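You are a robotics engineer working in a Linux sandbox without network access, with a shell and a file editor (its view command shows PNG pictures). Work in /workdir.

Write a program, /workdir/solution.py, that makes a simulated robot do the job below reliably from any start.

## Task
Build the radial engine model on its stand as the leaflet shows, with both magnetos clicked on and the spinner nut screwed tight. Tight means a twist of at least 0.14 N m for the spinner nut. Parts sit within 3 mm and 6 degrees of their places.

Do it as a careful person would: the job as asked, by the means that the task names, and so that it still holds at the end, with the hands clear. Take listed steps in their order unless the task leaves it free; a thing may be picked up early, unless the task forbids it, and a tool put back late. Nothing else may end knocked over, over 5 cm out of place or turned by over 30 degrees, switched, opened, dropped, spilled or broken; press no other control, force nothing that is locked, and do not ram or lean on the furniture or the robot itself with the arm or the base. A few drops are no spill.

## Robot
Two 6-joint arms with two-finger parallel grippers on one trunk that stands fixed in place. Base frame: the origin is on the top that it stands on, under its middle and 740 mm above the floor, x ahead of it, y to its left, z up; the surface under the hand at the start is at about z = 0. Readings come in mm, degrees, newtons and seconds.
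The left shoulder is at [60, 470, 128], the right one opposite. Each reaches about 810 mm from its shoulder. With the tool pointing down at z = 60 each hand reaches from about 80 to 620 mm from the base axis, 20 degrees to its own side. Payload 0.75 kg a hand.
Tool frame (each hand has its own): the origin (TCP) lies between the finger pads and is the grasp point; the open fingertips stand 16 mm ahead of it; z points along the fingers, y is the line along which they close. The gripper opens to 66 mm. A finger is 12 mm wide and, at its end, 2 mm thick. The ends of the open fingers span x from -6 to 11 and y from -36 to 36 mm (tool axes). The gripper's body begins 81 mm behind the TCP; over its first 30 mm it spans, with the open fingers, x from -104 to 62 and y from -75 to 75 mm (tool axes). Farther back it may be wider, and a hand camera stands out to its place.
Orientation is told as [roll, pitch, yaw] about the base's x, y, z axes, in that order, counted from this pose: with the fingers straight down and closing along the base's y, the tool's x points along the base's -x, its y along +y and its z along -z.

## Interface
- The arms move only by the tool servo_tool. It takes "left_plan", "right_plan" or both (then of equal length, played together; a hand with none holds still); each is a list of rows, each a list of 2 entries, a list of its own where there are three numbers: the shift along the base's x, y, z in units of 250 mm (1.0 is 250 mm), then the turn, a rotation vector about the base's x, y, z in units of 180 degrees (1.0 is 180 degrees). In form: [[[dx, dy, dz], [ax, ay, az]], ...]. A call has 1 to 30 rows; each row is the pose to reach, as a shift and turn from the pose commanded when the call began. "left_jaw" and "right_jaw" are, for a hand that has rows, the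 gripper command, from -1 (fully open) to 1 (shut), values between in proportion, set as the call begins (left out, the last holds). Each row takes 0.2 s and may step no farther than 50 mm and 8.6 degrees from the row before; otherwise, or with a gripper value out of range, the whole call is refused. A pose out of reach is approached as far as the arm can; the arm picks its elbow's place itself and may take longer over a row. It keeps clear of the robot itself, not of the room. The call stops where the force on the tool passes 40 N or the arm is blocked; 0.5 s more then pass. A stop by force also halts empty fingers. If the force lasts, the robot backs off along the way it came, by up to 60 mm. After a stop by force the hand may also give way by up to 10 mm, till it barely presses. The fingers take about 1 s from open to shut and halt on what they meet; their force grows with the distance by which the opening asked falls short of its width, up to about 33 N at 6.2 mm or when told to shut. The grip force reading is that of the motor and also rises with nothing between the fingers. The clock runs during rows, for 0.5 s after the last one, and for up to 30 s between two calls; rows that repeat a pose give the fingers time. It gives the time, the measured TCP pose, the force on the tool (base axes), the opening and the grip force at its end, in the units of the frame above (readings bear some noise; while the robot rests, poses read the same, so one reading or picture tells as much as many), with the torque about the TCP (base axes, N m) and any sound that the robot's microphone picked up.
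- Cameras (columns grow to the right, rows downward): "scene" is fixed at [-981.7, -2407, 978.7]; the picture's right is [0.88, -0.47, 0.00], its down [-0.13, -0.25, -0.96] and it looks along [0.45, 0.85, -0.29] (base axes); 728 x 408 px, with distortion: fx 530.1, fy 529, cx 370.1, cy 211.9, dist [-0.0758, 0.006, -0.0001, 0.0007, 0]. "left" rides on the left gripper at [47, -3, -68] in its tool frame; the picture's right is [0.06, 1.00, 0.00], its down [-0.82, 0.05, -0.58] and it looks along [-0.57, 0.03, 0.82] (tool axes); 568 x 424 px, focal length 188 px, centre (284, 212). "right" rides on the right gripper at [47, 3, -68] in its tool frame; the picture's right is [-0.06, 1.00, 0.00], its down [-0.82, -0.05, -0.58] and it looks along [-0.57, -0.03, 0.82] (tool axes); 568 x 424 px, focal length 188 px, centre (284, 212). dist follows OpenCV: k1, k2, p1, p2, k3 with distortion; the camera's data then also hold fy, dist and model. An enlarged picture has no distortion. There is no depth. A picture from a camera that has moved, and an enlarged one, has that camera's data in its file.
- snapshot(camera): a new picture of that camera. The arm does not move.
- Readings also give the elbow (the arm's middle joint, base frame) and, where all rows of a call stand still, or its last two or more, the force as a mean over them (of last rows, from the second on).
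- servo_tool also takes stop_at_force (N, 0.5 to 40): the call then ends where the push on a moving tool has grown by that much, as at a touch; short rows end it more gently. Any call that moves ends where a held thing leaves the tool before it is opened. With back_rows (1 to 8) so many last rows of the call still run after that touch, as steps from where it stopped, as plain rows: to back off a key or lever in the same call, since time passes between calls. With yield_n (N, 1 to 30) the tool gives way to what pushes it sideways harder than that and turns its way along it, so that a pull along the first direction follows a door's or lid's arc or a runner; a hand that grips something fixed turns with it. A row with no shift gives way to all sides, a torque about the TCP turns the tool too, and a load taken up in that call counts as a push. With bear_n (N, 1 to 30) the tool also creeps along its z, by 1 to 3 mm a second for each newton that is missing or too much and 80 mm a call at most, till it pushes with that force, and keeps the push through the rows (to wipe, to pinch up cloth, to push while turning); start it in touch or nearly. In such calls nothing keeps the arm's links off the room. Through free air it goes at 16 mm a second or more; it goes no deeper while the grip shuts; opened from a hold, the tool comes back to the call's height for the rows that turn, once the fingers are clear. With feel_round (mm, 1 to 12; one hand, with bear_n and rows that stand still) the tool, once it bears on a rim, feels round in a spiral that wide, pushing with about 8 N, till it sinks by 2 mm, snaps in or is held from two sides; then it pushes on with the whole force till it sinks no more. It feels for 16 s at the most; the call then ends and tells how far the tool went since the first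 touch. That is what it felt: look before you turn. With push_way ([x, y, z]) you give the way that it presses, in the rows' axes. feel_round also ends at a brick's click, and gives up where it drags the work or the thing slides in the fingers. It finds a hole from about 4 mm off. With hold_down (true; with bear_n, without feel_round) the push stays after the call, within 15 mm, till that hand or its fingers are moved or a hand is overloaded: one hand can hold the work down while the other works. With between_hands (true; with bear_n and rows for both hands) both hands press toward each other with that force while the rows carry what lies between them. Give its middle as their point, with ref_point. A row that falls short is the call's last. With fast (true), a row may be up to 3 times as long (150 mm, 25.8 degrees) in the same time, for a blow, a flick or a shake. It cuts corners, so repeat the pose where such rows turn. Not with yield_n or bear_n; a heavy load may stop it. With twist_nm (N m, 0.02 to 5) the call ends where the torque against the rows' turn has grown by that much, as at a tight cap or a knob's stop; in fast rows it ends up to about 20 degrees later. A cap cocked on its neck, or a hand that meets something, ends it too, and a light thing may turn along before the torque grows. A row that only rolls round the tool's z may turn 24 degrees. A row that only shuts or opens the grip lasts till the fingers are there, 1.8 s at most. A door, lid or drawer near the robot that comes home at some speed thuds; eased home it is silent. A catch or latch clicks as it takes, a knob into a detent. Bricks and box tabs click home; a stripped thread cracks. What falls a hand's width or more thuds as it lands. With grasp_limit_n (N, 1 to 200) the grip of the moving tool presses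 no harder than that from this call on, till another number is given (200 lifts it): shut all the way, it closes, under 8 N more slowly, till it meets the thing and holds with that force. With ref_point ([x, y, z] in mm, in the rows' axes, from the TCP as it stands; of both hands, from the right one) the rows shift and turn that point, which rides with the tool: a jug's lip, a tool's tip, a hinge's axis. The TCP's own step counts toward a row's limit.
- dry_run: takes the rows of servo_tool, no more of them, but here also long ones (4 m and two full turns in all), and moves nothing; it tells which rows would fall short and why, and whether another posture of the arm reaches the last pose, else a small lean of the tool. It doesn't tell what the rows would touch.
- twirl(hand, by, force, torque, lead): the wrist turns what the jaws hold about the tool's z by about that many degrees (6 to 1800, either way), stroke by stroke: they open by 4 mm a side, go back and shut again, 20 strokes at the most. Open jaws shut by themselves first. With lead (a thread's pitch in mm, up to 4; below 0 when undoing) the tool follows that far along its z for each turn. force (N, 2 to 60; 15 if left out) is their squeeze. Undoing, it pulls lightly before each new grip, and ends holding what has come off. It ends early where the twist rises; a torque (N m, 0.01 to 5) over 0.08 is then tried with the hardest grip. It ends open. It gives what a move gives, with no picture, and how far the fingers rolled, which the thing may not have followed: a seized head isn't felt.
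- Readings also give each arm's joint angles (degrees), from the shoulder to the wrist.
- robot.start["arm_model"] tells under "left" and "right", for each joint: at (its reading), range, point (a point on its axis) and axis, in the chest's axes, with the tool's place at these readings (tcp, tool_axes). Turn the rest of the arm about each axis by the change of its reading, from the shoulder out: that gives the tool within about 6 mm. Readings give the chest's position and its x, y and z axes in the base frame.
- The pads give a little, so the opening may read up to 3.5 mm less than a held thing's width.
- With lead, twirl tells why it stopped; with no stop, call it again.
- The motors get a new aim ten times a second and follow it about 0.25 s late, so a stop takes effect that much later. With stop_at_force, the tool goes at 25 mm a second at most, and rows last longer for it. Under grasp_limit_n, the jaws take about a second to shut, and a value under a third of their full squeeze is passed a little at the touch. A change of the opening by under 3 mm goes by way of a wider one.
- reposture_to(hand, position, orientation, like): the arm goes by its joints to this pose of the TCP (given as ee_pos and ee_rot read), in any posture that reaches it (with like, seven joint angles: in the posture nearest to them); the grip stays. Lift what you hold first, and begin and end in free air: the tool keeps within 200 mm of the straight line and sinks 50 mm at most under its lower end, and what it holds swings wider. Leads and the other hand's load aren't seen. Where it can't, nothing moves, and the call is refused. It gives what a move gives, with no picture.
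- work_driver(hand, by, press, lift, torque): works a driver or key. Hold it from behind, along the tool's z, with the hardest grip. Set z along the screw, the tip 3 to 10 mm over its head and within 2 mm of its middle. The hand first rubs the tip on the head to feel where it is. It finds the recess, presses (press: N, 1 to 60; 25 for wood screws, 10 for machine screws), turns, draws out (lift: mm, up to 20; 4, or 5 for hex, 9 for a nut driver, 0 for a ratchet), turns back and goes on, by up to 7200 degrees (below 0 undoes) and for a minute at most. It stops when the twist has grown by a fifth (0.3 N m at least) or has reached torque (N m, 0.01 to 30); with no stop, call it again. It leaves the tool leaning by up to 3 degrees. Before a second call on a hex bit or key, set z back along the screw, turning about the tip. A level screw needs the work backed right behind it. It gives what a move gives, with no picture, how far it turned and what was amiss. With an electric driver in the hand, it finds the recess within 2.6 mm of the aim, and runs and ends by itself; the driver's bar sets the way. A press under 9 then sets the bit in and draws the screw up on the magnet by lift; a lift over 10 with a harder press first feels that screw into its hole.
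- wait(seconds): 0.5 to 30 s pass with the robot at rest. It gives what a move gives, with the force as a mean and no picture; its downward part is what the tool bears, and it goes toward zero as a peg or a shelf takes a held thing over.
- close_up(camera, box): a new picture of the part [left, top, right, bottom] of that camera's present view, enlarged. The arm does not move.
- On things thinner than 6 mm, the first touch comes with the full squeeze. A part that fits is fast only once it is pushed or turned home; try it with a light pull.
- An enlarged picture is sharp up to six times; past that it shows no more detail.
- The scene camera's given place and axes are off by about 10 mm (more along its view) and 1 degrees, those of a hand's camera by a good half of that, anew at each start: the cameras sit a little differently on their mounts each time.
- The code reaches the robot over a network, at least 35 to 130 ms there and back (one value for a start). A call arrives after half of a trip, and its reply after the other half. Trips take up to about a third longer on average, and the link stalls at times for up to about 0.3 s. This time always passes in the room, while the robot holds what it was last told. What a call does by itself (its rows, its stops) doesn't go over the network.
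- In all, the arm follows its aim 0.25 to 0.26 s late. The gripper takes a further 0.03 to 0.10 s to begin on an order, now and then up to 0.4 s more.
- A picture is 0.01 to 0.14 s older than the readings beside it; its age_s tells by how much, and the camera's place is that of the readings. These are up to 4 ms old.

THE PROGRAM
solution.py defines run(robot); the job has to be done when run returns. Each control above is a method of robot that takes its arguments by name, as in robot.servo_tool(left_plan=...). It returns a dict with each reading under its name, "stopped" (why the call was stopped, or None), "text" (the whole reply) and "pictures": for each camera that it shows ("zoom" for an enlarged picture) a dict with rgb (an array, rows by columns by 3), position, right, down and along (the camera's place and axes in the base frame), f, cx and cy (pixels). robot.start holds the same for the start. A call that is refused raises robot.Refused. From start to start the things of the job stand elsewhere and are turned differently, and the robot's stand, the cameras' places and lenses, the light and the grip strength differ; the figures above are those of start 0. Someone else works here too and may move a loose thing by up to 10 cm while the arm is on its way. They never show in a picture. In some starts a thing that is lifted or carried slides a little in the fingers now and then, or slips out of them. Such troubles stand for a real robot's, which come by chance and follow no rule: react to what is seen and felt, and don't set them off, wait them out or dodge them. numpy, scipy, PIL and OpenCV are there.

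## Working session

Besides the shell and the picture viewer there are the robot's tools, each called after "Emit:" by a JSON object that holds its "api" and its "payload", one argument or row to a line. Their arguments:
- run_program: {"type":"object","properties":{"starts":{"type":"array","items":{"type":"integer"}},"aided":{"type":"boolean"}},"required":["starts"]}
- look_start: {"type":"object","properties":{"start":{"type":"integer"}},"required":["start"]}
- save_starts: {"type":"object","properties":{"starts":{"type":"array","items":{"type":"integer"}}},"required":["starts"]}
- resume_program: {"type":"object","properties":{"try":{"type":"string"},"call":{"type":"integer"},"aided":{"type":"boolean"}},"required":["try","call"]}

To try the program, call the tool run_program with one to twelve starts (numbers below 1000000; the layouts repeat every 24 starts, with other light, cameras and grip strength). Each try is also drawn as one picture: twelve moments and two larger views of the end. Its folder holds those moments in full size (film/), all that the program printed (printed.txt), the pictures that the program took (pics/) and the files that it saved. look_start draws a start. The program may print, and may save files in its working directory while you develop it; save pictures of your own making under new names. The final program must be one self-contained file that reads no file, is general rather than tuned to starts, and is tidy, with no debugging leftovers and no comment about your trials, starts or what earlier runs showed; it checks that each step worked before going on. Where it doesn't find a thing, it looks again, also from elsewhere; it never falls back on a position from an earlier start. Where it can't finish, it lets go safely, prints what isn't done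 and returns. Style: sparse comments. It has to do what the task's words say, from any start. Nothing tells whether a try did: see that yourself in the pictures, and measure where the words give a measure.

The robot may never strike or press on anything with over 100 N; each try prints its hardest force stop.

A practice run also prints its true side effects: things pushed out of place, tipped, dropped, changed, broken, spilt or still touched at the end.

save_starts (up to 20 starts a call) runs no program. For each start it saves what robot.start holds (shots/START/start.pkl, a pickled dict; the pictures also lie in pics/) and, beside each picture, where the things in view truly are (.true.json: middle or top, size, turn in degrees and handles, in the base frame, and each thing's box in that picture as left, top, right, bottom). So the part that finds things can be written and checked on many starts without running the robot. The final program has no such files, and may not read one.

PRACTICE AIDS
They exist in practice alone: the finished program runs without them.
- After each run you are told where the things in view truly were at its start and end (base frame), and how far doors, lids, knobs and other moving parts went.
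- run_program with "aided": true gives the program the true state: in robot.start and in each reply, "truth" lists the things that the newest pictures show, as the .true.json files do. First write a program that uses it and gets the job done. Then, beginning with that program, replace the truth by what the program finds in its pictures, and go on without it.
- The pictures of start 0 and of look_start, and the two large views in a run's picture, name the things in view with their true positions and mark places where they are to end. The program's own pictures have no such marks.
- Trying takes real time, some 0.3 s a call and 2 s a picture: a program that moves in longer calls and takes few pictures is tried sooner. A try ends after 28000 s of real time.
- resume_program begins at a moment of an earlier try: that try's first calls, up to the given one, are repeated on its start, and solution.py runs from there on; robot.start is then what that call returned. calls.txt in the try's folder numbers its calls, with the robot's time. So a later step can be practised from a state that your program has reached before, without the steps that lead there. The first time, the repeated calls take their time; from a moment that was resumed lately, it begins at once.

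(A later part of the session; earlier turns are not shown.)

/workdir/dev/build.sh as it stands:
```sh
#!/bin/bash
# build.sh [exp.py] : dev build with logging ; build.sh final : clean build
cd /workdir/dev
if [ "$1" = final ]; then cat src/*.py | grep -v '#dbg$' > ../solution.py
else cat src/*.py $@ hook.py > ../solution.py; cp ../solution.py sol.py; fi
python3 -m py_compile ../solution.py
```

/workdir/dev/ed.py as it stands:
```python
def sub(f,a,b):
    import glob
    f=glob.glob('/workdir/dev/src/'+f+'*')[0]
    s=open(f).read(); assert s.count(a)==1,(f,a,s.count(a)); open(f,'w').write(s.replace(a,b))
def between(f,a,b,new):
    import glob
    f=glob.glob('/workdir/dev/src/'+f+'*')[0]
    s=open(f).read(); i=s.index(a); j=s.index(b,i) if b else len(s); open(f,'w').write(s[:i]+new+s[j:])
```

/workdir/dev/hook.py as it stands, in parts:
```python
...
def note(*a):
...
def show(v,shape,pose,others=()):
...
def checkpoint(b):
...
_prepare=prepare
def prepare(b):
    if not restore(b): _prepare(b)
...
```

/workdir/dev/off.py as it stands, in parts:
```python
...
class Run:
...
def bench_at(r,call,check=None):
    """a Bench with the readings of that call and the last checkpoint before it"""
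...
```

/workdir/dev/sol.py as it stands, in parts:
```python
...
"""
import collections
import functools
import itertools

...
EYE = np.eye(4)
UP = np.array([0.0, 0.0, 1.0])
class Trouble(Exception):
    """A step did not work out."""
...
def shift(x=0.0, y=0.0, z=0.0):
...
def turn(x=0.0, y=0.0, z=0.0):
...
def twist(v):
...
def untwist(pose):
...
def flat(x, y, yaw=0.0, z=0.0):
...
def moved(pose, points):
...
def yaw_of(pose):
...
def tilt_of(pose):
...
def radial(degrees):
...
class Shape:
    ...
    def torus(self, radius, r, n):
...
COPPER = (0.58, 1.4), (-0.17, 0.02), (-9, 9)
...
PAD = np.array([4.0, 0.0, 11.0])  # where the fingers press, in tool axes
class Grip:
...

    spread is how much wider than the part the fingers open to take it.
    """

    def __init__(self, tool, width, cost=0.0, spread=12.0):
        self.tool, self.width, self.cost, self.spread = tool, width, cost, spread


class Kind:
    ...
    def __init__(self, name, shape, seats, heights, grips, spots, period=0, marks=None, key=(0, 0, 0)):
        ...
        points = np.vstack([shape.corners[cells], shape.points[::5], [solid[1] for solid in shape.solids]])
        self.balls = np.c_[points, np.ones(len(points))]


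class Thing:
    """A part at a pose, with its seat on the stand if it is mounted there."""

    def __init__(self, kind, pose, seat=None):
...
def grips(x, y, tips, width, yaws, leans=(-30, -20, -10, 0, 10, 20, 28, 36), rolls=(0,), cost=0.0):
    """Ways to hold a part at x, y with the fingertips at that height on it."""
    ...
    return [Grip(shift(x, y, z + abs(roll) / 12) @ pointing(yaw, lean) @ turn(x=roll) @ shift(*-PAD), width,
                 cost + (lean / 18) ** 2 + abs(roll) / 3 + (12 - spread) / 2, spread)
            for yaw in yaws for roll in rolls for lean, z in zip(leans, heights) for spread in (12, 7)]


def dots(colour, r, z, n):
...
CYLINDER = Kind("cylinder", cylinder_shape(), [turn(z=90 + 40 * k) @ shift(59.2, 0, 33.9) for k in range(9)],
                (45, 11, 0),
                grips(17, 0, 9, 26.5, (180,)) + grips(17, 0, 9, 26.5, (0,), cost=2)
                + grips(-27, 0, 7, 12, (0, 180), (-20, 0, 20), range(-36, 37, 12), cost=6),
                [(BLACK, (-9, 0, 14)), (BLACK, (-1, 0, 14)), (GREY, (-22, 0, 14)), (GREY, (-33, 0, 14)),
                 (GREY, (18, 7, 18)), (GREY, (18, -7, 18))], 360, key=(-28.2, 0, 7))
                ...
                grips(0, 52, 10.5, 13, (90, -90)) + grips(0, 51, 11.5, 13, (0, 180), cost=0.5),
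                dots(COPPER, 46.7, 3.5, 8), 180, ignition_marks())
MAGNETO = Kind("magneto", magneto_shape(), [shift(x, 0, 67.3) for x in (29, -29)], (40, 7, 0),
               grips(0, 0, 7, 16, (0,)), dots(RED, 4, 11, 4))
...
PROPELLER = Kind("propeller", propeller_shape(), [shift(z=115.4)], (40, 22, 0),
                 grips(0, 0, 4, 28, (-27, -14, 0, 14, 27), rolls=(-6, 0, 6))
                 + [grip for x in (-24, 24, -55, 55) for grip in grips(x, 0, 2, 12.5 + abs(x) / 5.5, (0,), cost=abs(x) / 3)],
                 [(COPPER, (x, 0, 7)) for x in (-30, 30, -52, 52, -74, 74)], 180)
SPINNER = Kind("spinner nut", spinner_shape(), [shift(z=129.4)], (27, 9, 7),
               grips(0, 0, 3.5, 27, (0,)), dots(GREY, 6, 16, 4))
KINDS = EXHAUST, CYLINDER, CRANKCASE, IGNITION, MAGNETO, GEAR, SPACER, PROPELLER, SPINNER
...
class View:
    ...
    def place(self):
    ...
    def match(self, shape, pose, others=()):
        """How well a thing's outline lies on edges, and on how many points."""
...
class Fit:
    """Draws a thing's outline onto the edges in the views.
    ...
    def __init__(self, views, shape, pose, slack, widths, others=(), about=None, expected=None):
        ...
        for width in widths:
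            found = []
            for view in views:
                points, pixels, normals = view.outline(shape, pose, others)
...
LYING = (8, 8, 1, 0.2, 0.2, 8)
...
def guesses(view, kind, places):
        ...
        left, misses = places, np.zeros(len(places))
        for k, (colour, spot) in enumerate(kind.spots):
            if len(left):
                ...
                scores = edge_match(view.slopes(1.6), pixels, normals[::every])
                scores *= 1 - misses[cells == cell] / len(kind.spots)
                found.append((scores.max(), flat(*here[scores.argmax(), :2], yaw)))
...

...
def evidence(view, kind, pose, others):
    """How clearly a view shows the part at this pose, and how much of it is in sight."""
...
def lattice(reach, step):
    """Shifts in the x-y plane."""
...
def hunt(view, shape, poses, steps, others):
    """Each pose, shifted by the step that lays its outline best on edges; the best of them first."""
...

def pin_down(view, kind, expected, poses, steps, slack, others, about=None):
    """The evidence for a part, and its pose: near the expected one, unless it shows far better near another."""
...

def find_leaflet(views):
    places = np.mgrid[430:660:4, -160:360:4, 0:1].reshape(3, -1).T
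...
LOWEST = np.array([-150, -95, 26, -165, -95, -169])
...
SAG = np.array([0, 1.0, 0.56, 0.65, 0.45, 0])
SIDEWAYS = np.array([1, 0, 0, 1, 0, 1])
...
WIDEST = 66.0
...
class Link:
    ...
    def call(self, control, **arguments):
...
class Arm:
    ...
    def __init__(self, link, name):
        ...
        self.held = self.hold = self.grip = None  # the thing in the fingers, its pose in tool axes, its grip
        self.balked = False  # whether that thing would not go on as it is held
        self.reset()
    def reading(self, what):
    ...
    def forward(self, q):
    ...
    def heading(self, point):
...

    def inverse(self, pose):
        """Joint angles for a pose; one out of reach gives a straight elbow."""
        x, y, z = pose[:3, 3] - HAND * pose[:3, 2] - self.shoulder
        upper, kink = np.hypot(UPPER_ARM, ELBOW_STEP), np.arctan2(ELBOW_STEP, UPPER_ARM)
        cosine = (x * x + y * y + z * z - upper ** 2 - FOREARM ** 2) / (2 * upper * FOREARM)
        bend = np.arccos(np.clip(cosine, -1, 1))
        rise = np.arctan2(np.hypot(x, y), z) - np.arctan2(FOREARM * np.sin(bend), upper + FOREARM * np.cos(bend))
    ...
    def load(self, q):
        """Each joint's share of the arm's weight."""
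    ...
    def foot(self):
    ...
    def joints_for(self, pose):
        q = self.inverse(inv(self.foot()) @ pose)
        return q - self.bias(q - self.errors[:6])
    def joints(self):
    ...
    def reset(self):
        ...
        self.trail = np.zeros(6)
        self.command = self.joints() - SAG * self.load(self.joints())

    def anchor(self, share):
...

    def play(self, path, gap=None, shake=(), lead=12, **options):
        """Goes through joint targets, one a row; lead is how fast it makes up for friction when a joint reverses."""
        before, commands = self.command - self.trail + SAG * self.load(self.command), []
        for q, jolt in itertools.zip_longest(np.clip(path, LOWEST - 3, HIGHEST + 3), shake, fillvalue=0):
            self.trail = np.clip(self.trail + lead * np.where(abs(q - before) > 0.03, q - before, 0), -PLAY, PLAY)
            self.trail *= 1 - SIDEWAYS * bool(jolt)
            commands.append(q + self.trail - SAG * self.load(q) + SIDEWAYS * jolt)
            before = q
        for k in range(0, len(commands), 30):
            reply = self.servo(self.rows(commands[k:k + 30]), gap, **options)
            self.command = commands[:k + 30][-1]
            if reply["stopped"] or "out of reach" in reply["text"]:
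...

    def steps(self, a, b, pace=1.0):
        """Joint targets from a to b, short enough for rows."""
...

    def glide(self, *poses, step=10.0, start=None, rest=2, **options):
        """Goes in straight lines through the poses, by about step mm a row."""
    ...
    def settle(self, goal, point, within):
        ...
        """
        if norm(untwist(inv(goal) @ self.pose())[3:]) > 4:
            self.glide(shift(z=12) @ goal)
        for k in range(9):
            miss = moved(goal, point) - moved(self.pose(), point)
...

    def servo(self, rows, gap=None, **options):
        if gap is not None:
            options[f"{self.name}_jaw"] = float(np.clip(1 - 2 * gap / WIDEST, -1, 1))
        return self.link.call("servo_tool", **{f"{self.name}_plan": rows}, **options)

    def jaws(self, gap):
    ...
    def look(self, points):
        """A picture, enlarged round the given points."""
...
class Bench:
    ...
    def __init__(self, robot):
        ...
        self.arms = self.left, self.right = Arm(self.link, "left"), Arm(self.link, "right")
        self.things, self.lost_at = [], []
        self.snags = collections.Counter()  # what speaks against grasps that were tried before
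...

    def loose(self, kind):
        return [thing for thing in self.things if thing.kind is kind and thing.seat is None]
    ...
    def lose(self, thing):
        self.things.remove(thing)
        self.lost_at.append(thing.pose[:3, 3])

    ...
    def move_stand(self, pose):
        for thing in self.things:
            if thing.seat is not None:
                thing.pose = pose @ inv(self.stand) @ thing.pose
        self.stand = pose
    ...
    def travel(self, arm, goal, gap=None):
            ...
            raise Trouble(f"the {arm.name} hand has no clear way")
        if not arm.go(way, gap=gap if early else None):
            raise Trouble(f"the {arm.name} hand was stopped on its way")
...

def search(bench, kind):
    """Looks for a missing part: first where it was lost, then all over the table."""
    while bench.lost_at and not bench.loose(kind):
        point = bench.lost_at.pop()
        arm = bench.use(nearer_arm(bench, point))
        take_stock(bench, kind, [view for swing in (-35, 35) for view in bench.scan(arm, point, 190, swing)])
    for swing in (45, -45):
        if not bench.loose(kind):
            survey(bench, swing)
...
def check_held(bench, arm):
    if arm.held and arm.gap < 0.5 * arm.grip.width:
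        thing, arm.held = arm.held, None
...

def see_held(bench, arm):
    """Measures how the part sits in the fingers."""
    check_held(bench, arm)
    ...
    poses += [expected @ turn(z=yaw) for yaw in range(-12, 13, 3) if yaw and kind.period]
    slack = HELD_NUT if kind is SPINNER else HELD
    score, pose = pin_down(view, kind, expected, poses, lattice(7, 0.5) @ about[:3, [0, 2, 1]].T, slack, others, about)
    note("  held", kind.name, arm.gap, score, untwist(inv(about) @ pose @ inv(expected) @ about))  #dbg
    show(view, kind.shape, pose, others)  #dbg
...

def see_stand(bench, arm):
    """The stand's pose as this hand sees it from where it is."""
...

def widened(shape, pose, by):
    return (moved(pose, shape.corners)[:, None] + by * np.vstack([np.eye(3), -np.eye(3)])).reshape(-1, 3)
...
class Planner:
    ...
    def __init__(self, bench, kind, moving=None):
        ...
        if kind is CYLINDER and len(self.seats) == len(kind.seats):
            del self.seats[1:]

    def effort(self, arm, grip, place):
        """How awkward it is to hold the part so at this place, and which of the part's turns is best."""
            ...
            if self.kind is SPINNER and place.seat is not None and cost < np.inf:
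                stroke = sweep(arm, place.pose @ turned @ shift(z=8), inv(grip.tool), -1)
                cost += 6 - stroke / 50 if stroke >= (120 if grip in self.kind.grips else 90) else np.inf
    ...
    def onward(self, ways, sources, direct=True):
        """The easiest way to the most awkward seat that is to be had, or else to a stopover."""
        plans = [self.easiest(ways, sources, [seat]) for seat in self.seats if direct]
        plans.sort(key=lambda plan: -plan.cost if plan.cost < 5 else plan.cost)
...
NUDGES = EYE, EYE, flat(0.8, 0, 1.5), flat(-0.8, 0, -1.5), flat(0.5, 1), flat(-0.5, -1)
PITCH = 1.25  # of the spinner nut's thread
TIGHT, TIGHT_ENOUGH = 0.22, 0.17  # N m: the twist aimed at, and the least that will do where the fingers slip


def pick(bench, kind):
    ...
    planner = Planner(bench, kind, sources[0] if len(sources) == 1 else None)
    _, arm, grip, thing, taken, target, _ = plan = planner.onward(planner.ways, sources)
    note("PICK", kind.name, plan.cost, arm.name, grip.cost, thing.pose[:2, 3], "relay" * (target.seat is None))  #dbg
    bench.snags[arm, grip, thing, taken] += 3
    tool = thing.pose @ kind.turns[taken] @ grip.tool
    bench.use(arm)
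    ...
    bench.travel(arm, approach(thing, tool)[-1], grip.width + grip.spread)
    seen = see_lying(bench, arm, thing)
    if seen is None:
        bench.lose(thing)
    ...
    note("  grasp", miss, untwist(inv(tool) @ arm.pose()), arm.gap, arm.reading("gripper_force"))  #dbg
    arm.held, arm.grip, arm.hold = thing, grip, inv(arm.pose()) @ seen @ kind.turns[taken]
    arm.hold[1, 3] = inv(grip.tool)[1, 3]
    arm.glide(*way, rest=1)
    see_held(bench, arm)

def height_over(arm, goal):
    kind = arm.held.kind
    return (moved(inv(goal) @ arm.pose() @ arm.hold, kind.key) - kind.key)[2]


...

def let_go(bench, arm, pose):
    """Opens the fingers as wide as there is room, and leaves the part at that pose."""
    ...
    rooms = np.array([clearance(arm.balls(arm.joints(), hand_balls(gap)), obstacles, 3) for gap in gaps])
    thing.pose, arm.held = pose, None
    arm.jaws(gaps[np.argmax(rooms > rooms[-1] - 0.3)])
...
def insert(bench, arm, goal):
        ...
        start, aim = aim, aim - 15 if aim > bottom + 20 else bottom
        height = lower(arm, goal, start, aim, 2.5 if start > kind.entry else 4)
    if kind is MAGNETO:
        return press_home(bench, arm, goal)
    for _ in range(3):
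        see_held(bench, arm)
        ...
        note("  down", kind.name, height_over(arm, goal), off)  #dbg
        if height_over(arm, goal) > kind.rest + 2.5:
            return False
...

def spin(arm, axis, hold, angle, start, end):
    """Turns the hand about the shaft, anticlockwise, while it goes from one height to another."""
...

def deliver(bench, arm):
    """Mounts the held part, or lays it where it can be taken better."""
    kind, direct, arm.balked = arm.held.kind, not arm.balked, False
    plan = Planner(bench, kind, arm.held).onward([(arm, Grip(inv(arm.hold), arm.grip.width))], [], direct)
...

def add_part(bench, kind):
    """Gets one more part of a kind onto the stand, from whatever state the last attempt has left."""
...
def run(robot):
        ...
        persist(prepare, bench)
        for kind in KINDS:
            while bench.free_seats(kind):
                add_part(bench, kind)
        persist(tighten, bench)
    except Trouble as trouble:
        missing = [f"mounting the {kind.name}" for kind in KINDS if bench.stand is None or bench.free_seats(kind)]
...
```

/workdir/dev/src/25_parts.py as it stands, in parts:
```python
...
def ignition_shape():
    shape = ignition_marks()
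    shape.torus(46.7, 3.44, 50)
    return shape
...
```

View /tmp/m.png

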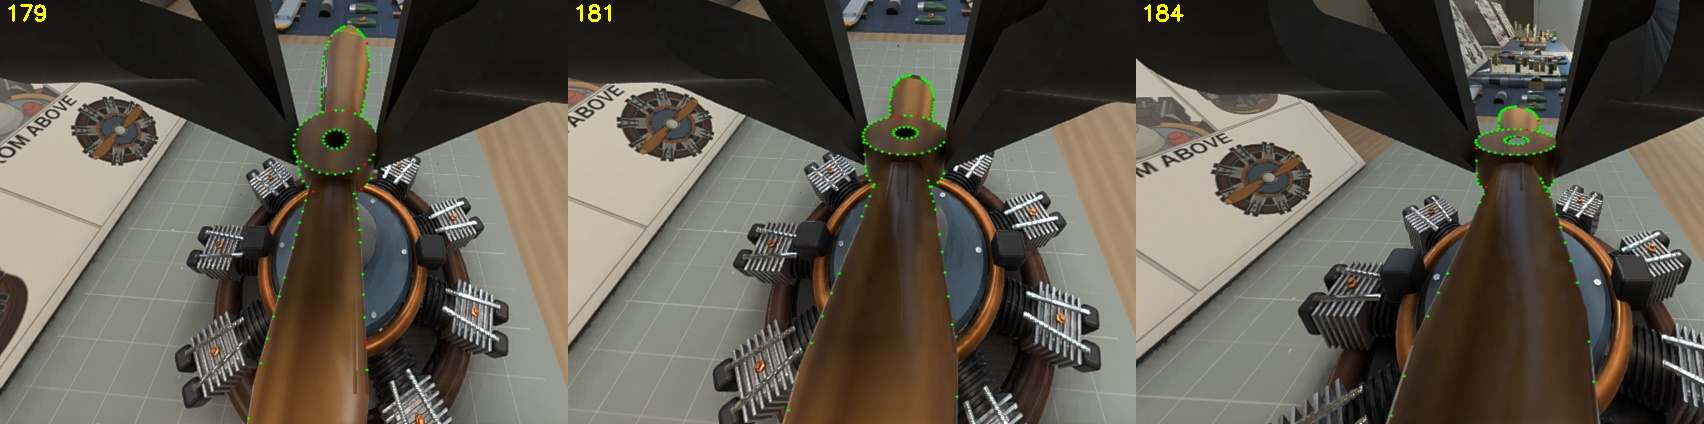

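```bash
cd /workdir/dev; cp -r src bak/src_026; cat > /tmp/e.py <<'EOF'
from ed import *
# ---- parts and kinds
sub('25','shape.torus(46.7, 3.44, 50)','shape.torus(46.7, 3.44, 80)')
sub('27','''    spread is how much wider than the part the fingers open to take it.
    """

    def __init__(self, tool, width, cost=0.0, spread=12.0):
        self.tool, self.width, self.cost, self.spread = tool, width, cost, spread
''','''    spread is how much wider than the part the fingers open to take it, roll how far they tip it as they shut.
    """

    def __init__(self, tool, width, cost=0.0, spread=12.0, roll=0.0):
        self.tool, self.width, self.cost, self.spread, self.roll = tool, width, cost, spread, roll
''')
sub('27','(12 - spread) / 2, spread)','(12 - spread) / 2, spread, roll)')
sub('27','dots(COPPER, 46.7, 3.5, 8), 180','dots(COPPER, 46.7, 3.5, 8) + dots(COPPER, 46.7, 3.5, 28), 180')
between('27','''                 grips(0, 0, 4, 28''','''                 [(COPPER, (x''','''                 grips(0, 0, 4, 28, (-27, -14, 0, 14, 27), rolls=(-6, 0, 6))
                 + grips(0, 0, 4, 28, (-39, 39), rolls=(-12, -6, 0, 6, 12), cost=4),
''')
# ---- finding
sub('35','''    found = []
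    for yaw in np.arange''','''    found, spots = [], kind.spots[:8]
    for yaw in np.arange''')
sub('35','enumerate(kind.spots)','enumerate(spots)')
sub('35','/ len(kind.spots)','/ len(spots)')
between('35','def pin_down','def find_leaflet','''def pin_down(view, kind, expected, poses, steps, slack, others, seat, about=None):
    """The evidence for a part, and its pose: near the expected one, unless it shows far better near another.

    Poses sunk into the seat, if one is given, do not count.
    """
    def judge(pose, widths=(5, 3, 2, 1.5)):
        pose = Fit([view], kind.shape, pose, slack, widths, others, about).pose
        return *evidence(view, kind, pose, others), pose

    bar, _, pose = max(judge(expected), judge(expected, (2, 1.5)), key=lambda judged: judged[0])
    best = bar, pose
    for score, count, pose in map(judge, hunt(view, kind.shape, poses, steps, others)[:5] if bar < 0.55 else ()):
        worth = 0.9 * score - 3 / (count + 1) - 0.003 * norm(untwist(inv(expected) @ pose))
        if worth > bar and (seat is None or kind.height(pose, seat) > -2):
            bar, best = worth, (score, pose)
    return best


''')
sub('27','''        self.balls = np.c_[points, np.ones(len(points))]
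''','''        self.balls = np.c_[points, np.ones(len(points))]
        self.on_shaft = self.entry > 15

    def height(self, pose, seat):
        return (moved(inv(seat) @ pose, self.key) - self.key)[2]
''')
# ---- arm
sub('40','''    def inverse(self, pose):
        """Joint angles for a pose; one out of reach gives a straight elbow."""
''','''    def inverse(self, pose, straightest=0.0):
        """Joint angles for a pose, or for the nearest one with the elbow no straighter than that."""
''')
sub('40','bend = np.arccos(np.clip(cosine, -1, 1))','bend = max(np.arccos(np.clip(cosine, -1, 1)), np.radians(straightest) - kink)')
sub('40','q = self.inverse(inv(self.foot()) @ pose)','q = self.inverse(inv(self.foot()) @ pose, LOWEST[2] - 3 + self.errors[2])')
sub('40','''        before, commands = self.command - self.trail + SAG * self.load(self.command), []
''','''        before, commands = self.command - self.trail + SAG * self.load(self.command), [self.command]
''')
sub('40','''            commands.append(q + self.trail - SAG * self.load(q) + SIDEWAYS * jolt)
            before = q
        for k in range(0, len(commands), 30):''','''            command, before = q + self.trail - SAG * self.load(q) + SIDEWAYS * jolt, q
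            commands.extend(np.linspace(commands[-1], command, 2 + 2 * int(self.stride(commands[-1], command)))[1:])
        for k in range(1, len(commands), 30):''')
between('40','    def steps(self','    def glide','''    def stride(self, a, b):
        """How many of the longest rows lie between two sets of joint angles."""
        move = untwist(inv(self.forward(a)) @ self.forward(b))
        return max(norm(move[:3]) / 47, norm(move[3:]) / 8.4)

    def go(self, way, gap):
        """Goes through joint stations, slowing at each."""
        path = [self.joints()]
        for q in way:
            probes = np.linspace(path[-1], q, 7)
            path.extend(np.linspace(path[-1], q, int(8.2 * max(map(self.stride, probes, probes[1:]))) + 2)[1:])
            path.insert(-1, 0.25 * path[-2] + 0.75 * path[-1])
        return self.play(path[1:] + path[-1:] * 2, gap)

''')
sub('60','arm.go(way, gap=gap if early else None)','arm.go(way, gap if early else None)')
sub('40','''        if norm(untwist(inv(goal) @ self.pose())[3:]) > 4:
            self.glide(shift(z=12) @ goal)
''','')
sub('40','def play(self, path, gap=None, shake=(), lead=12, **options):','def play(self, path, gap=None, shake=(), lead=12):')
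sub('40','gap, **options)\n            self.command','gap)\n            self.command')
sub('40','''    def servo(self, rows, gap=None, **options):
        if gap is not None:
            options[f"{self.name}_jaw"] = float(np.clip(1 - 2 * gap / WIDEST, -1, 1))
        return self.link.call("servo_tool", **{f"{self.name}_plan": rows}, **options)
''','''    def servo(self, rows, gap):
        jaw = {} if gap is None else {f"{self.name}_jaw": float(np.clip(1 - 2 * gap / WIDEST, -1, 1))}
        return self.link.call("servo_tool", **{f"{self.name}_plan": rows}, **jaw)
''')
# ---- bench
sub('60','self.things, self.lost_at = [], []','self.things, self.lost = [], []')
sub('60','self.lost_at.append(thing.pose[:3, 3])','self.lost.append(thing)')
sub('60','''            if thing.seat is not None:
                thing.pose = pose''','''            if thing.raised:
                thing.pose = pose''')
sub('60','''    def loose(self''','''    def holder(self):
        return next((arm for arm in self.arms if arm.held), None)

    def loose(self''')
# ---- keeping track
between('70','def search','    for swing in (45','''def search(bench, kind):
    """Looks for lost parts where they were, and all over the table if none of this kind is left."""
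    while bench.lost:
        thing = bench.lost.pop()
        point = thing.pose[:3, 3]
        arm = bench.use(nearer_arm(bench, point))
        take_stock(bench, thing.kind, [view for swing in (-35, 35) for view in bench.scan(arm, point, 190, swing)])
''')
sub('70','if arm.held and arm.gap < 0.5 * arm.grip.width:','if arm.held and arm.gap < 2:')
sub('70','def see_held(bench, arm):','def see_held(bench, arm, seat=None):')
sub('70','''    slack = HELD_NUT if kind is SPINNER else HELD
    score, pose = pin_down(view, kind, expected, poses, lattice(7, 0.5) @ about[:3, [0, 2, 1]].T, slack, others, about)
''','''    steps, slack = lattice(7, 0.5) @ about[:3, [0, 2, 1]].T, HELD_NUT if kind is SPINNER else HELD
    score, pose = pin_down(view, kind, expected, poses, steps, slack, others, seat, about)
''')
between('70','def see_stand','def widened','''def locate_stand(bench, arm):
    model = bench.model()
    view = arm.look(moved(bench.stand, model.corners))
    others = [(arm.held.kind.shape, view.tool @ arm.hold)] if arm.held else []
    fit = Fit([view], model, bench.stand, STANDING, (4, 2.5, 1.5, 1), others)
    if view.match(model, fit.pose, others)[0] < SEEN:
        view, places = arm.look_wide(), [shift(*step) @ bench.stand for step in lattice(100, 40)]
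        for pose in hunt(view, model, places, lattice(20, 2), others)[:1]:
            fit = Fit([view], model, pose, LYING, (5, 3, 2, 1.5, 1), others)
    note("  stand", view.match(model, fit.pose, others), fit.quality, untwist(inv(bench.stand) @ fit.pose))  #dbg
    show(view, model, fit.pose, others)  #dbg
    if view.match(model, fit.pose, others)[0] < LIKELY:
        return None
    bench.move_stand(flat(*fit.pose[:2, 3], yaw_of(fit.pose)))
    return fit.pose


def see_stand(bench, arm):
    """The stand's pose as this hand sees it from where it is; failing that, it is sought from above."""
    pose = locate_stand(bench, arm)
    if pose is None:
        for swing in (40, -40):
            if bench.hover(arm, bench.stand[:3, 3], 260, swing) and locate_stand(bench, arm) is not None:
                break
        raise Trouble("the stand is not where it was")
    return pose


def locate_seated(bench, arm, thing):
    """Where a part that was let go sits on the stand, or None if it does not show from here."""
    kind, model = thing.kind, bench.model([thing])
    view = arm.look(np.vstack([moved(bench.stand, model.corners), moved(thing.pose, kind.shape.corners)]))
    stand = Fit([view], model, bench.stand, STANDING, (4, 2.5, 1.5, 1), [(kind.shape, thing.pose)]).pose
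    expected, seat = stand @ inv(bench.stand) @ thing.pose, stand @ kind.seats[0]
    poses = [expected @ shift(z=z) for z in range(0, kind.entry + 1, 3)]
    poses += [expected @ twist([0, 0, abs(angle) / 3, *angle * axis])
              for angle in (-12, -6, 6, 12) for axis in np.eye(3) if kind.period]
    score, pose = pin_down(view, kind, expected, poses, lattice(3, 0.75), SEATED, [(model, stand)], seat)
    note("  seated", kind.name, score, untwist(inv(expected) @ pose))  #dbg
    show(view, kind.shape, pose, [(model, stand)])  #dbg
    return bench.stand @ inv(stand) @ pose if score > SEEN else None


def sightings(bench, arm, thing):
    """The poses at which a part shows on the stand: from here, then from other places."""
    for swing in (0, 60, -60):
        if not swing or bench.hover(arm, thing.pose[:3, 3], 215, swing):
            pose = locate_seated(bench, arm, thing)
            if pose is not None:
                yield pose


''')
# ---- planning
sub('75','shift(z=8), inv(grip.tool)','shift(z=13), inv(grip.tool)')
sub('75','''            del self.seats[1:]
''','''            del self.seats[1:]
        self.due = not any(map(bench.free_seats, KINDS[:KINDS.index(kind)]))
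''')
sub('75','for seat in self.seats if direct]','for seat in self.seats if direct and self.due]')
# ---- handling
sub('80','''    _, arm, grip, thing, taken, target, _ = plan = planner.onward(planner.ways, sources)
    note("PICK", kind.name, plan.cost, arm.name, grip.cost, thing.pose[:2, 3], "relay" * (target.seat is None))  #dbg
''','''    plan = planner.onward(planner.ways, sources)
    arm, grip, thing, taken = plan.arm, plan.grip, plan.source, plan.taken
    note("PICK", kind.name, plan.cost, arm.name, grip.cost, thing.pose[:2, 3], "relay" * (plan.target.seat is None))  #dbg
''')
sub('80','''    seen = see_lying(bench, arm, thing)
''','''    if thing.raised:
        see_stand(bench, arm)
    seen = locate_seated(bench, arm, thing) if thing.raised else see_lying(bench, arm, thing)
''')
sub('80','''    arm.held, arm.grip, arm.hold = thing, grip, inv(arm.pose()) @ seen @ kind.turns[taken]
    arm.hold[1, 3] = inv(grip.tool)[1, 3]
''','''    if not 0.7 * grip.width < arm.gap < grip.width + 4:
        arm.jaws(max(arm.gap, grip.width) + grip.spread)
        arm.glide(*way)
        if not thing.raised:
            bench.lose(thing)
        raise Trouble(f"the fingers did not shut on the {kind.name} as they should")
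    hold = inv(arm.pose()) @ seen @ kind.turns[taken]
    hold[1, 3] = inv(grip.tool)[1, 3]
    arm.held, arm.grip, arm.hold = thing, grip, shift(*PAD) @ turn(x=grip.roll) @ shift(*-PAD) @ hold
''')
sub('80','''    kind = arm.held.kind
    return (moved(inv(goal) @ arm.pose() @ arm.hold, kind.key) - kind.key)[2]
''','''    return arm.held.kind.height(arm.pose() @ arm.hold, goal)
''')
sub('80','''def let_go(''','''def wiggle(arm, goal, aim):
    """Frees a part that jams on the shaft by circling it a little; gives the height it has got to."""
    circles = [flat(1.2 * cosine, 1.2 * sine, 3 * cosine * sine, aim) for cosine, sine, _ in radial(range(0, 720, 45))]
    arm.play([arm.joints_for(goal @ step @ inv(arm.hold)) for step in circles + [shift(z=aim)] * 3])
    note("  wiggle", aim, untwist(inv(goal) @ arm.pose() @ arm.hold), arm.reading("force"))  #dbg
    return height_over(arm, goal)


def let_go(''')
sub('80','''if start > kind.entry else 4)
''','''if start > kind.entry else 4)
        if kind.on_shaft and aim + 6 < height < kind.entry - 5:
            height = wiggle(arm, goal, aim)
''')
sub('80','''        see_held(bench, arm)
        off =''','''        see_held(bench, arm, goal)
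        off =''')
sub('80','> kind.rest + 2.5:','> kind.rest + (4 if kind is CYLINDER else 2.5):')
between('80','def spin(','def deliver','''def spin(arm, seat, hold, start, end):
    """Turns the hand about the shaft, from one angle and height to another."""
    steps = np.linspace(start, end, int(abs(end[0] - start[0]) / 6.5) + 2)[1:]
    return arm.play([arm.joints_for(seat @ flat(0, 0, *step) @ inv(hold)) for step in steps])


def start_thread(arm, goal):
    """Gives the spinner nut its first stroke; false if a light pull then shows that it is still loose."""
    yaw = -sweep(arm, goal @ shift(z=SPINNER.rest + 6), arm.hold, -1)
    turned, height = goal @ turn(z=yaw), SPINNER.rest + PITCH * yaw / 360
    if spin(arm, goal, arm.hold, (0, SPINNER.rest - 3), (yaw, height - 2)):
        before = height_over(arm, turned)
        if lower(arm, turned, height - 2, height + 6, 2) > before + 3.5:
            spin(arm, goal, arm.hold, (yaw, height + 6), (0, 20))
            return False
        lower(arm, turned, height + 6, height, 3, lead=0)
        arm.jaws(ROUND_NUT)
        spin(arm, goal, arm.hold, (yaw, height), (0, height + 3))
    return True


def mount(bench, arm, place, turned):
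    """Puts the held part on its seat. It stays in the hand if the stand has been moved or the part has slid."""
    thing, kind, seat, planned = arm.held, place.kind, place.seat @ turned, arm.hold
    over = place.pose @ turned @ shift(z=kind.over) @ inv(arm.hold)
    if not kind.on_shaft:
        rise, back = max(150 - seat[2, 3] - kind.over, 0), -radial(arm.heading(over[:3, 3]))
        lookout = bench.first_clear(arm, (shift(*(far * back + rise * UP)) @ over for far in (0, 30, 60, 90) if rise))
        bench.travel(arm, over if lookout is None else lookout)
        if norm((see_stand(bench, arm) @ seat - place.pose)[:2, 3]) > 5:
            return
    bench.travel(arm, over)
    while True:
        arm.glide(bench.stand @ seat @ shift(z=kind.entry + 18) @ inv(planned), step=7)
        see_held(bench, arm)
        goal = see_stand(bench, arm) @ seat
        if arm.misses == len(NUDGES):
            raise Trouble(f"the {kind.name} does not go onto its seat")
        if norm((goal - place.pose)[:2, 3]) > 8 or tilt_of(inv(planned) @ arm.hold) > 7:
            return
        if insert(bench, arm, goal @ NUDGES[arm.misses]):
            break
        arm.misses += 1
    thing.seat = place.seat
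    let_go(bench, arm, bench.stand @ seat @ shift(z=6 * (kind is SPINNER)))
    if kind not in (MAGNETO, SPINNER):
        check_seated(bench, arm, thing)


def check_seated(bench, arm, thing):
    doubts = []
    for seen in itertools.islice(sightings(bench, arm, thing), 2):
        off = inv(thing.pose) @ seen
        askew = tilt_of(off) > 5 or (thing.kind.period and abs(yaw_of(off)) > 4)
        if norm(off[:2, 3]) < 2.6 and off[2, 3] < 3 and not askew:
            return
        doubts.append(seen)
    if not doubts:
        bench.lose(thing)
        raise Trouble(f"the {thing.kind.name} is not on the stand")
    thing.pose, thing.seat = doubts[0], None
    raise Trouble(f"the {thing.kind.name} does not sit right")


''')
sub('40','self.balked = False  # whether that thing would not go on as it is held','self.misses = 0  # how often that thing would not go on')
sub('80','thing.pose, arm.held = pose, None','thing.pose, arm.held = pose, None')
sub('80','''    arm.glide(*way, rest=1)
''','''    arm.misses = 0
    arm.glide(*way, rest=1)
''')
sub('80','kind, direct, arm.balked = arm.held.kind, not arm.balked, False','kind, direct = arm.held.kind, arm.misses < len(NUDGES)')
between('80','def add_part','def prepare','''def work_on(bench, kind, done, steps):
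    """Takes up and delivers parts of a kind, from whatever state the last step has left, until done."""
    last = Trouble(f"the {kind.name} could not be mounted")
    while bench.holder() or not done():
        if not steps:
            raise last
        steps -= 1
        checkpoint(bench)  #dbg
        try:
            if bench.holder():
                check_held(bench, bench.holder())
                deliver(bench, bench.holder())
                continue
            search(bench, kind)
            if bench.loose(kind):
                pick(bench, kind)
            else:
                last, steps = Trouble(f"no {kind.name} was found"), 0
        except Trouble as trouble:
            note("TROUBLE", trouble)  #dbg
            last = trouble


def add_part(bench, kind):
    free = len(bench.free_seats(kind))
    work_on(bench, kind, lambda: len(bench.free_seats(kind)) < free, 16)


def make_room(bench):
    """Lays the propeller aside if it lies so near the stand that the cylinders would bar the way to it."""
    def clear():
        return all(norm((thing.pose - bench.stand)[:2, 3]) > 142 for thing in bench.loose(PROPELLER))

    with contextlib.suppress(Trouble):
        work_on(bench, PROPELLER, clear, 3)


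def screw(arm, seat, grip, height):
    """Turns the spinner nut down from that height, stroke by stroke, until it is tight."""
    hold, yaw, turned, twists = inv(grip.tool), 0, 0, [0] * 4

    def turn_by(angle, sink=0.0):
        nonlocal yaw, height
        start, yaw, height = (yaw, height), yaw + angle, max(height - sink, 0)
        if not spin(arm, seat, hold, start, (yaw, height)):
            raise Trouble("the hand was stopped while it turned the spinner nut")
        note("  turn", angle, height, untwist(inv(seat @ turn(z=yaw)) @ arm.pose() @ hold), arm.reading("wrist_torque"), arm.gap)  #dbg
        if arm.gap < 0.7 * grip.width:
            raise Trouble("the fingers have slipped off the spinner nut")
        return arm.reading("wrist_torque")[2]

    def tight():
        return np.mean(twists[-2:]) > TIGHT or np.mean(twists[-5:]) > TIGHT_ENOUGH

    friction = np.mean([turn_by(-10) for _ in range(6)])
    while not tight():
        if turned > 360 * (SPINNER.rest + 3) / PITCH:
            raise Trouble("the spinner nut does not come tight")
        arm.anchor(0.5)
        turn_by(sweep(arm, seat @ flat(0, 0, yaw, height), hold, 1))
        arm.jaws(0)
        room = max(sweep(arm, seat @ flat(0, 0, yaw, height), hold, -1), 5)
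        while room and not tight():
            angle = min(room, 100 if height > 2.5 else 12 if max(twists[-2:]) < 0.4 * TIGHT else 6)
            twists.append(turn_by(-angle, PITCH * angle / 360) - friction)
            room, turned = room - angle, turned + angle
        arm.jaws(ROUND_NUT)
    note("TIGHT", friction, np.array(twists[-10:]), turned)  #dbg
    turn_by(-yaw, -3)


def tighten(bench):
    checkpoint(bench)  #dbg
    nut = next(thing for thing in bench.things if thing.kind is SPINNER)
    planner = Planner(bench, SPINNER, nut)
    plan = planner.easiest(planner.ways, [], [Thing(SPINNER, bench.stand @ nut.seat, nut.seat)])
    if not plan.arm:
        raise Trouble("the spinner nut is out of reach")
    arm, grip, turned = bench.use(plan.arm), plan.grip, nut.seat @ SPINNER.turns[plan.given]
    bench.travel(arm, bench.stand @ turned @ shift(z=35) @ grip.tool, ROUND_NUT)
    seat = see_stand(bench, arm) @ turned
    height = nut_height(bench, arm, nut)
    ready = seat @ shift(z=height + 12) @ grip.tool
    if norm((arm.pose() - ready)[:3, 3]) > 35:
        bench.travel(arm, shift(z=23) @ ready, ROUND_NUT)
    arm.glide(ready, rest=0)
    arm.settle(ready, PAD, 0.5)
    arm.glide(shift(z=-12) @ ready, step=4, start=ready)
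    try:
        screw(arm, seat, grip, height)
    finally:
        arm.held, arm.grip = nut, grip
        let_go(bench, arm, bench.stand @ nut.seat)
    if nut_height(bench, arm, nut) > 2.8:
        raise Trouble("the spinner nut is not screwed home")


def nut_height(bench, arm, nut):
    for seen in sightings(bench, arm, nut):
        return np.clip(seen[2, 3] - nut.seat[2, 3], 0, SPINNER.rest)
    bench.lose(nut)
    raise Trouble("the spinner nut is not on the shaft")


def build(bench):
    for kind in KINDS:
        while bench.free_seats(kind):
            if kind is CYLINDER:
                make_room(bench)
            add_part(bench, kind)
    tighten(bench)


''')
sub('80','''        for kind in KINDS:
            while bench.free_seats(kind):
                add_part(bench, kind)
        persist(tighten, bench)
''','''        persist(build, bench)
''')
sub('80','''PITCH = 1.25  # of the spinner nut's thread
''','''PITCH = 1.25  # of the spinner nut's thread
ROUND_NUT = 43.0  # the opening at which the fingers turn freely round it
''')
sub('10','import collections\n','import collections\nimport contextlib\n')
EOF
PYTHONPATH=. python3 /tmp/e.py && ./build.sh
cat > t10.py <<'EOF'
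# replay pin_down on the recorded cases through the real functions
from off import *
import os
class FakeArm:
    pass
last={}
sol.note=lambda *a:last.update(n=a)
for d in sorted(sum((glob.glob('/workdir/dev/cases/'+a+'*') for a in sys.argv[2:]),[])):
    name=os.path.basename(d);r=Run(name)
    for c in pickle.load(open(d,'rb')):
        kind=KINDS[c['kind']];n=5+bool(kind.period);odd=lambda ch:abs(ch[:3]).max()>3 or abs(ch[3:n]).max()>3.5
        if kind is SPINNER and name[:3]=='025':continue
        if not(odd(c['change']) or sys.argv[1] in kind.name):continue
        b=bench_at(r,c['call']);view=r.view(c['view']);a=FakeArm();a.look=lambda p:view;a.gap=20
        if c['what']=='held':
            a.held=Thing(kind,EYE);a.hold=inv(view.tool)@c['expected'];see_held(b,a,b.stand@kind.seats[0] if kind.height(c['expected'],b.stand@kind.seats[0])>-4 and norm((c['expected']-b.stand)[:2,3])<70 else None)
        else:
            b.things=[t for t in b.things if t.kind is not SPINNER];locate_seated(b,a,Thing(kind,c['expected']))
        s,ch=last['n'][-2:]
        if odd(ch) or odd(c['change']): print(name,c['view'],c['what'],kind.name[:4],c['score'],c['change'].round(1),'->','%.2f'%s,'same' if abs(ch-c['change']).max()<1.5 else ch.round(1))
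EOF
python3 t10.py igni 025 026
```

```text
Traceback (most recent call last):
  File "/workdir/dev/t10.py", line 16, in <module>
    a.held=Thing(kind,EYE);a.hold=inv(view.tool)@c['expected'];see_held(b,a,b.stand@kind.seats[0] if kind.height(c['expected'],b.stand@kind.seats[0])>-4 and norm((c['expected']-b.stand)[:2,3])<70 else None)
                                                               ~~~~~~~~^^^^^^^^^^^^^^^^^^^^^^^^^^^^^^^^^^^^^^^^^^^^^^^^^^^^^^^^^^^^^^^^^^^^^^^^^^^^^^^^^^^^^^^^^^^^^^^^^^^^^^^^^^^^^^^^^^^^^^^^^^^^^^^^^^^^^^^
  File "/workdir/dev/sol.py", line 1416, in see_held
    view = arm.look(widened(kind.shape, arm.pose() @ arm.hold, 8))
                                        ^^^^^^^^
AttributeError: 'FakeArm' object has no attribute 'pose'
```

```bash
cd /workdir/dev && ls && wc -l src/* && cat t10.py && cat build.sh && cat sumr.sh
```

```text
a1.py
a10.py
a11.py
a12.py
a13.py
a2.py
a3.py
a4.py
a5.py
a6.py
a7.py
a7b.py
a8.py
a9.py
bak
base0.py
build.sh
cases
d1.py
d2.py
e1.py
e2.py
ed.py
hook.py
lay.png
lay.py
m.png
m2.png
models.py
mont.py
o1.txt
o11.pkl
o12.pkl
o2.txt
o6.pkl
off.py
p1.py
plot.py
res.py
sh.py
shape0.py
sol.py
src
sumr.sh
t.py
t1.py
t10.py
t2.py
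t3.py
t4.py
t5.py
t6.py
t7.py
t8.py
t9.py
x1.py
x2.py
x3.py
x4.py
   84 src/10_geom.py
  121 src/20_shape.py
  144 src/25_parts.py
   96 src/27_kinds.py
  172 src/30_view.py
  157 src/35_find.py
  255 src/40_arm.py
  193 src/60_bench.py
  112 src/65_calib.py
  148 src/70_survey.py
  117 src/75_plan.py
  370 src/80_work.py
 1969 total
# replay pin_down on the recorded cases through the real functions
from off import *
import os
class FakeArm:
    pass
last={}
sol.note=lambda *a:last.update(n=a)
for d in sorted(sum((glob.glob('/workdir/dev/cases/'+a+'*') for a in sys.argv[2:]),[])):
    name=os.path.basename(d);r=Run(name)
    for c in pickle.load(open(d,'rb')):
        kind=KINDS[c['kind']];n=5+bool(kind.period);odd=lambda ch:abs(ch[:3]).max()>3 or abs(ch[3:n]).max()>3.5
        if kind is SPINNER and name[:3]=='025':continue
        if not(odd(c['change']) or sys.argv[1] in kind.name):continue
        b=bench_at(r,c['call']);view=r.view(c['view']);a=FakeArm();a.look=lambda p:view;a.gap=20
        if c['what']=='held':
            a.held=Thing(kind,EYE);a.hold=inv(view.tool)@c['expected'];see_held(b,a,b.stand@kind.seats[0] if kind.height(c['expected'],b.stand@kind.seats[0])>-4 and norm((c['expected']-b.stand)[:2,3])<70 else None)
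        else:
            b.things=[t for t in b.things if t.kind is not SPINNER];locate_seated(b,a,Thing(kind,c['expected']))
        s,ch=last['n'][-2:]
        if odd(ch) or odd(c['change']): print(name,c['view'],c['what'],kind.name[:4],c['score'],c['change'].round(1),'->','%.2f'%s,'same' if abs(ch-c['change']).max()<1.5 else ch.round(1))
#!/bin/bash
# build.sh [exp.py] : dev build with logging ; build.sh final : clean build
cd /workdir/dev
if [ "$1" = final ]; then cat src/*.py | grep -v '#dbg$' > ../solution.py
else cat src/*.py $@ hook.py > ../solution.py; cp ../solution.py sol.py; fi
python3 -m py_compile ../solution.py
#!/bin/bash
for d in /workdir/runs/$1*; do echo "== $(basename $d) picks $(grep -c PICK $d/notes.txt) lowers $(grep -c '  down' $d/notes.txt)"; grep -E 'TROUBLE|  >|REFUSED|TIGHT|relay|real s|Error|closer' $d/notes.txt | grep -v dry_run | grep -v "None heard: snap" | cut -c1-${2:-170}; done
```

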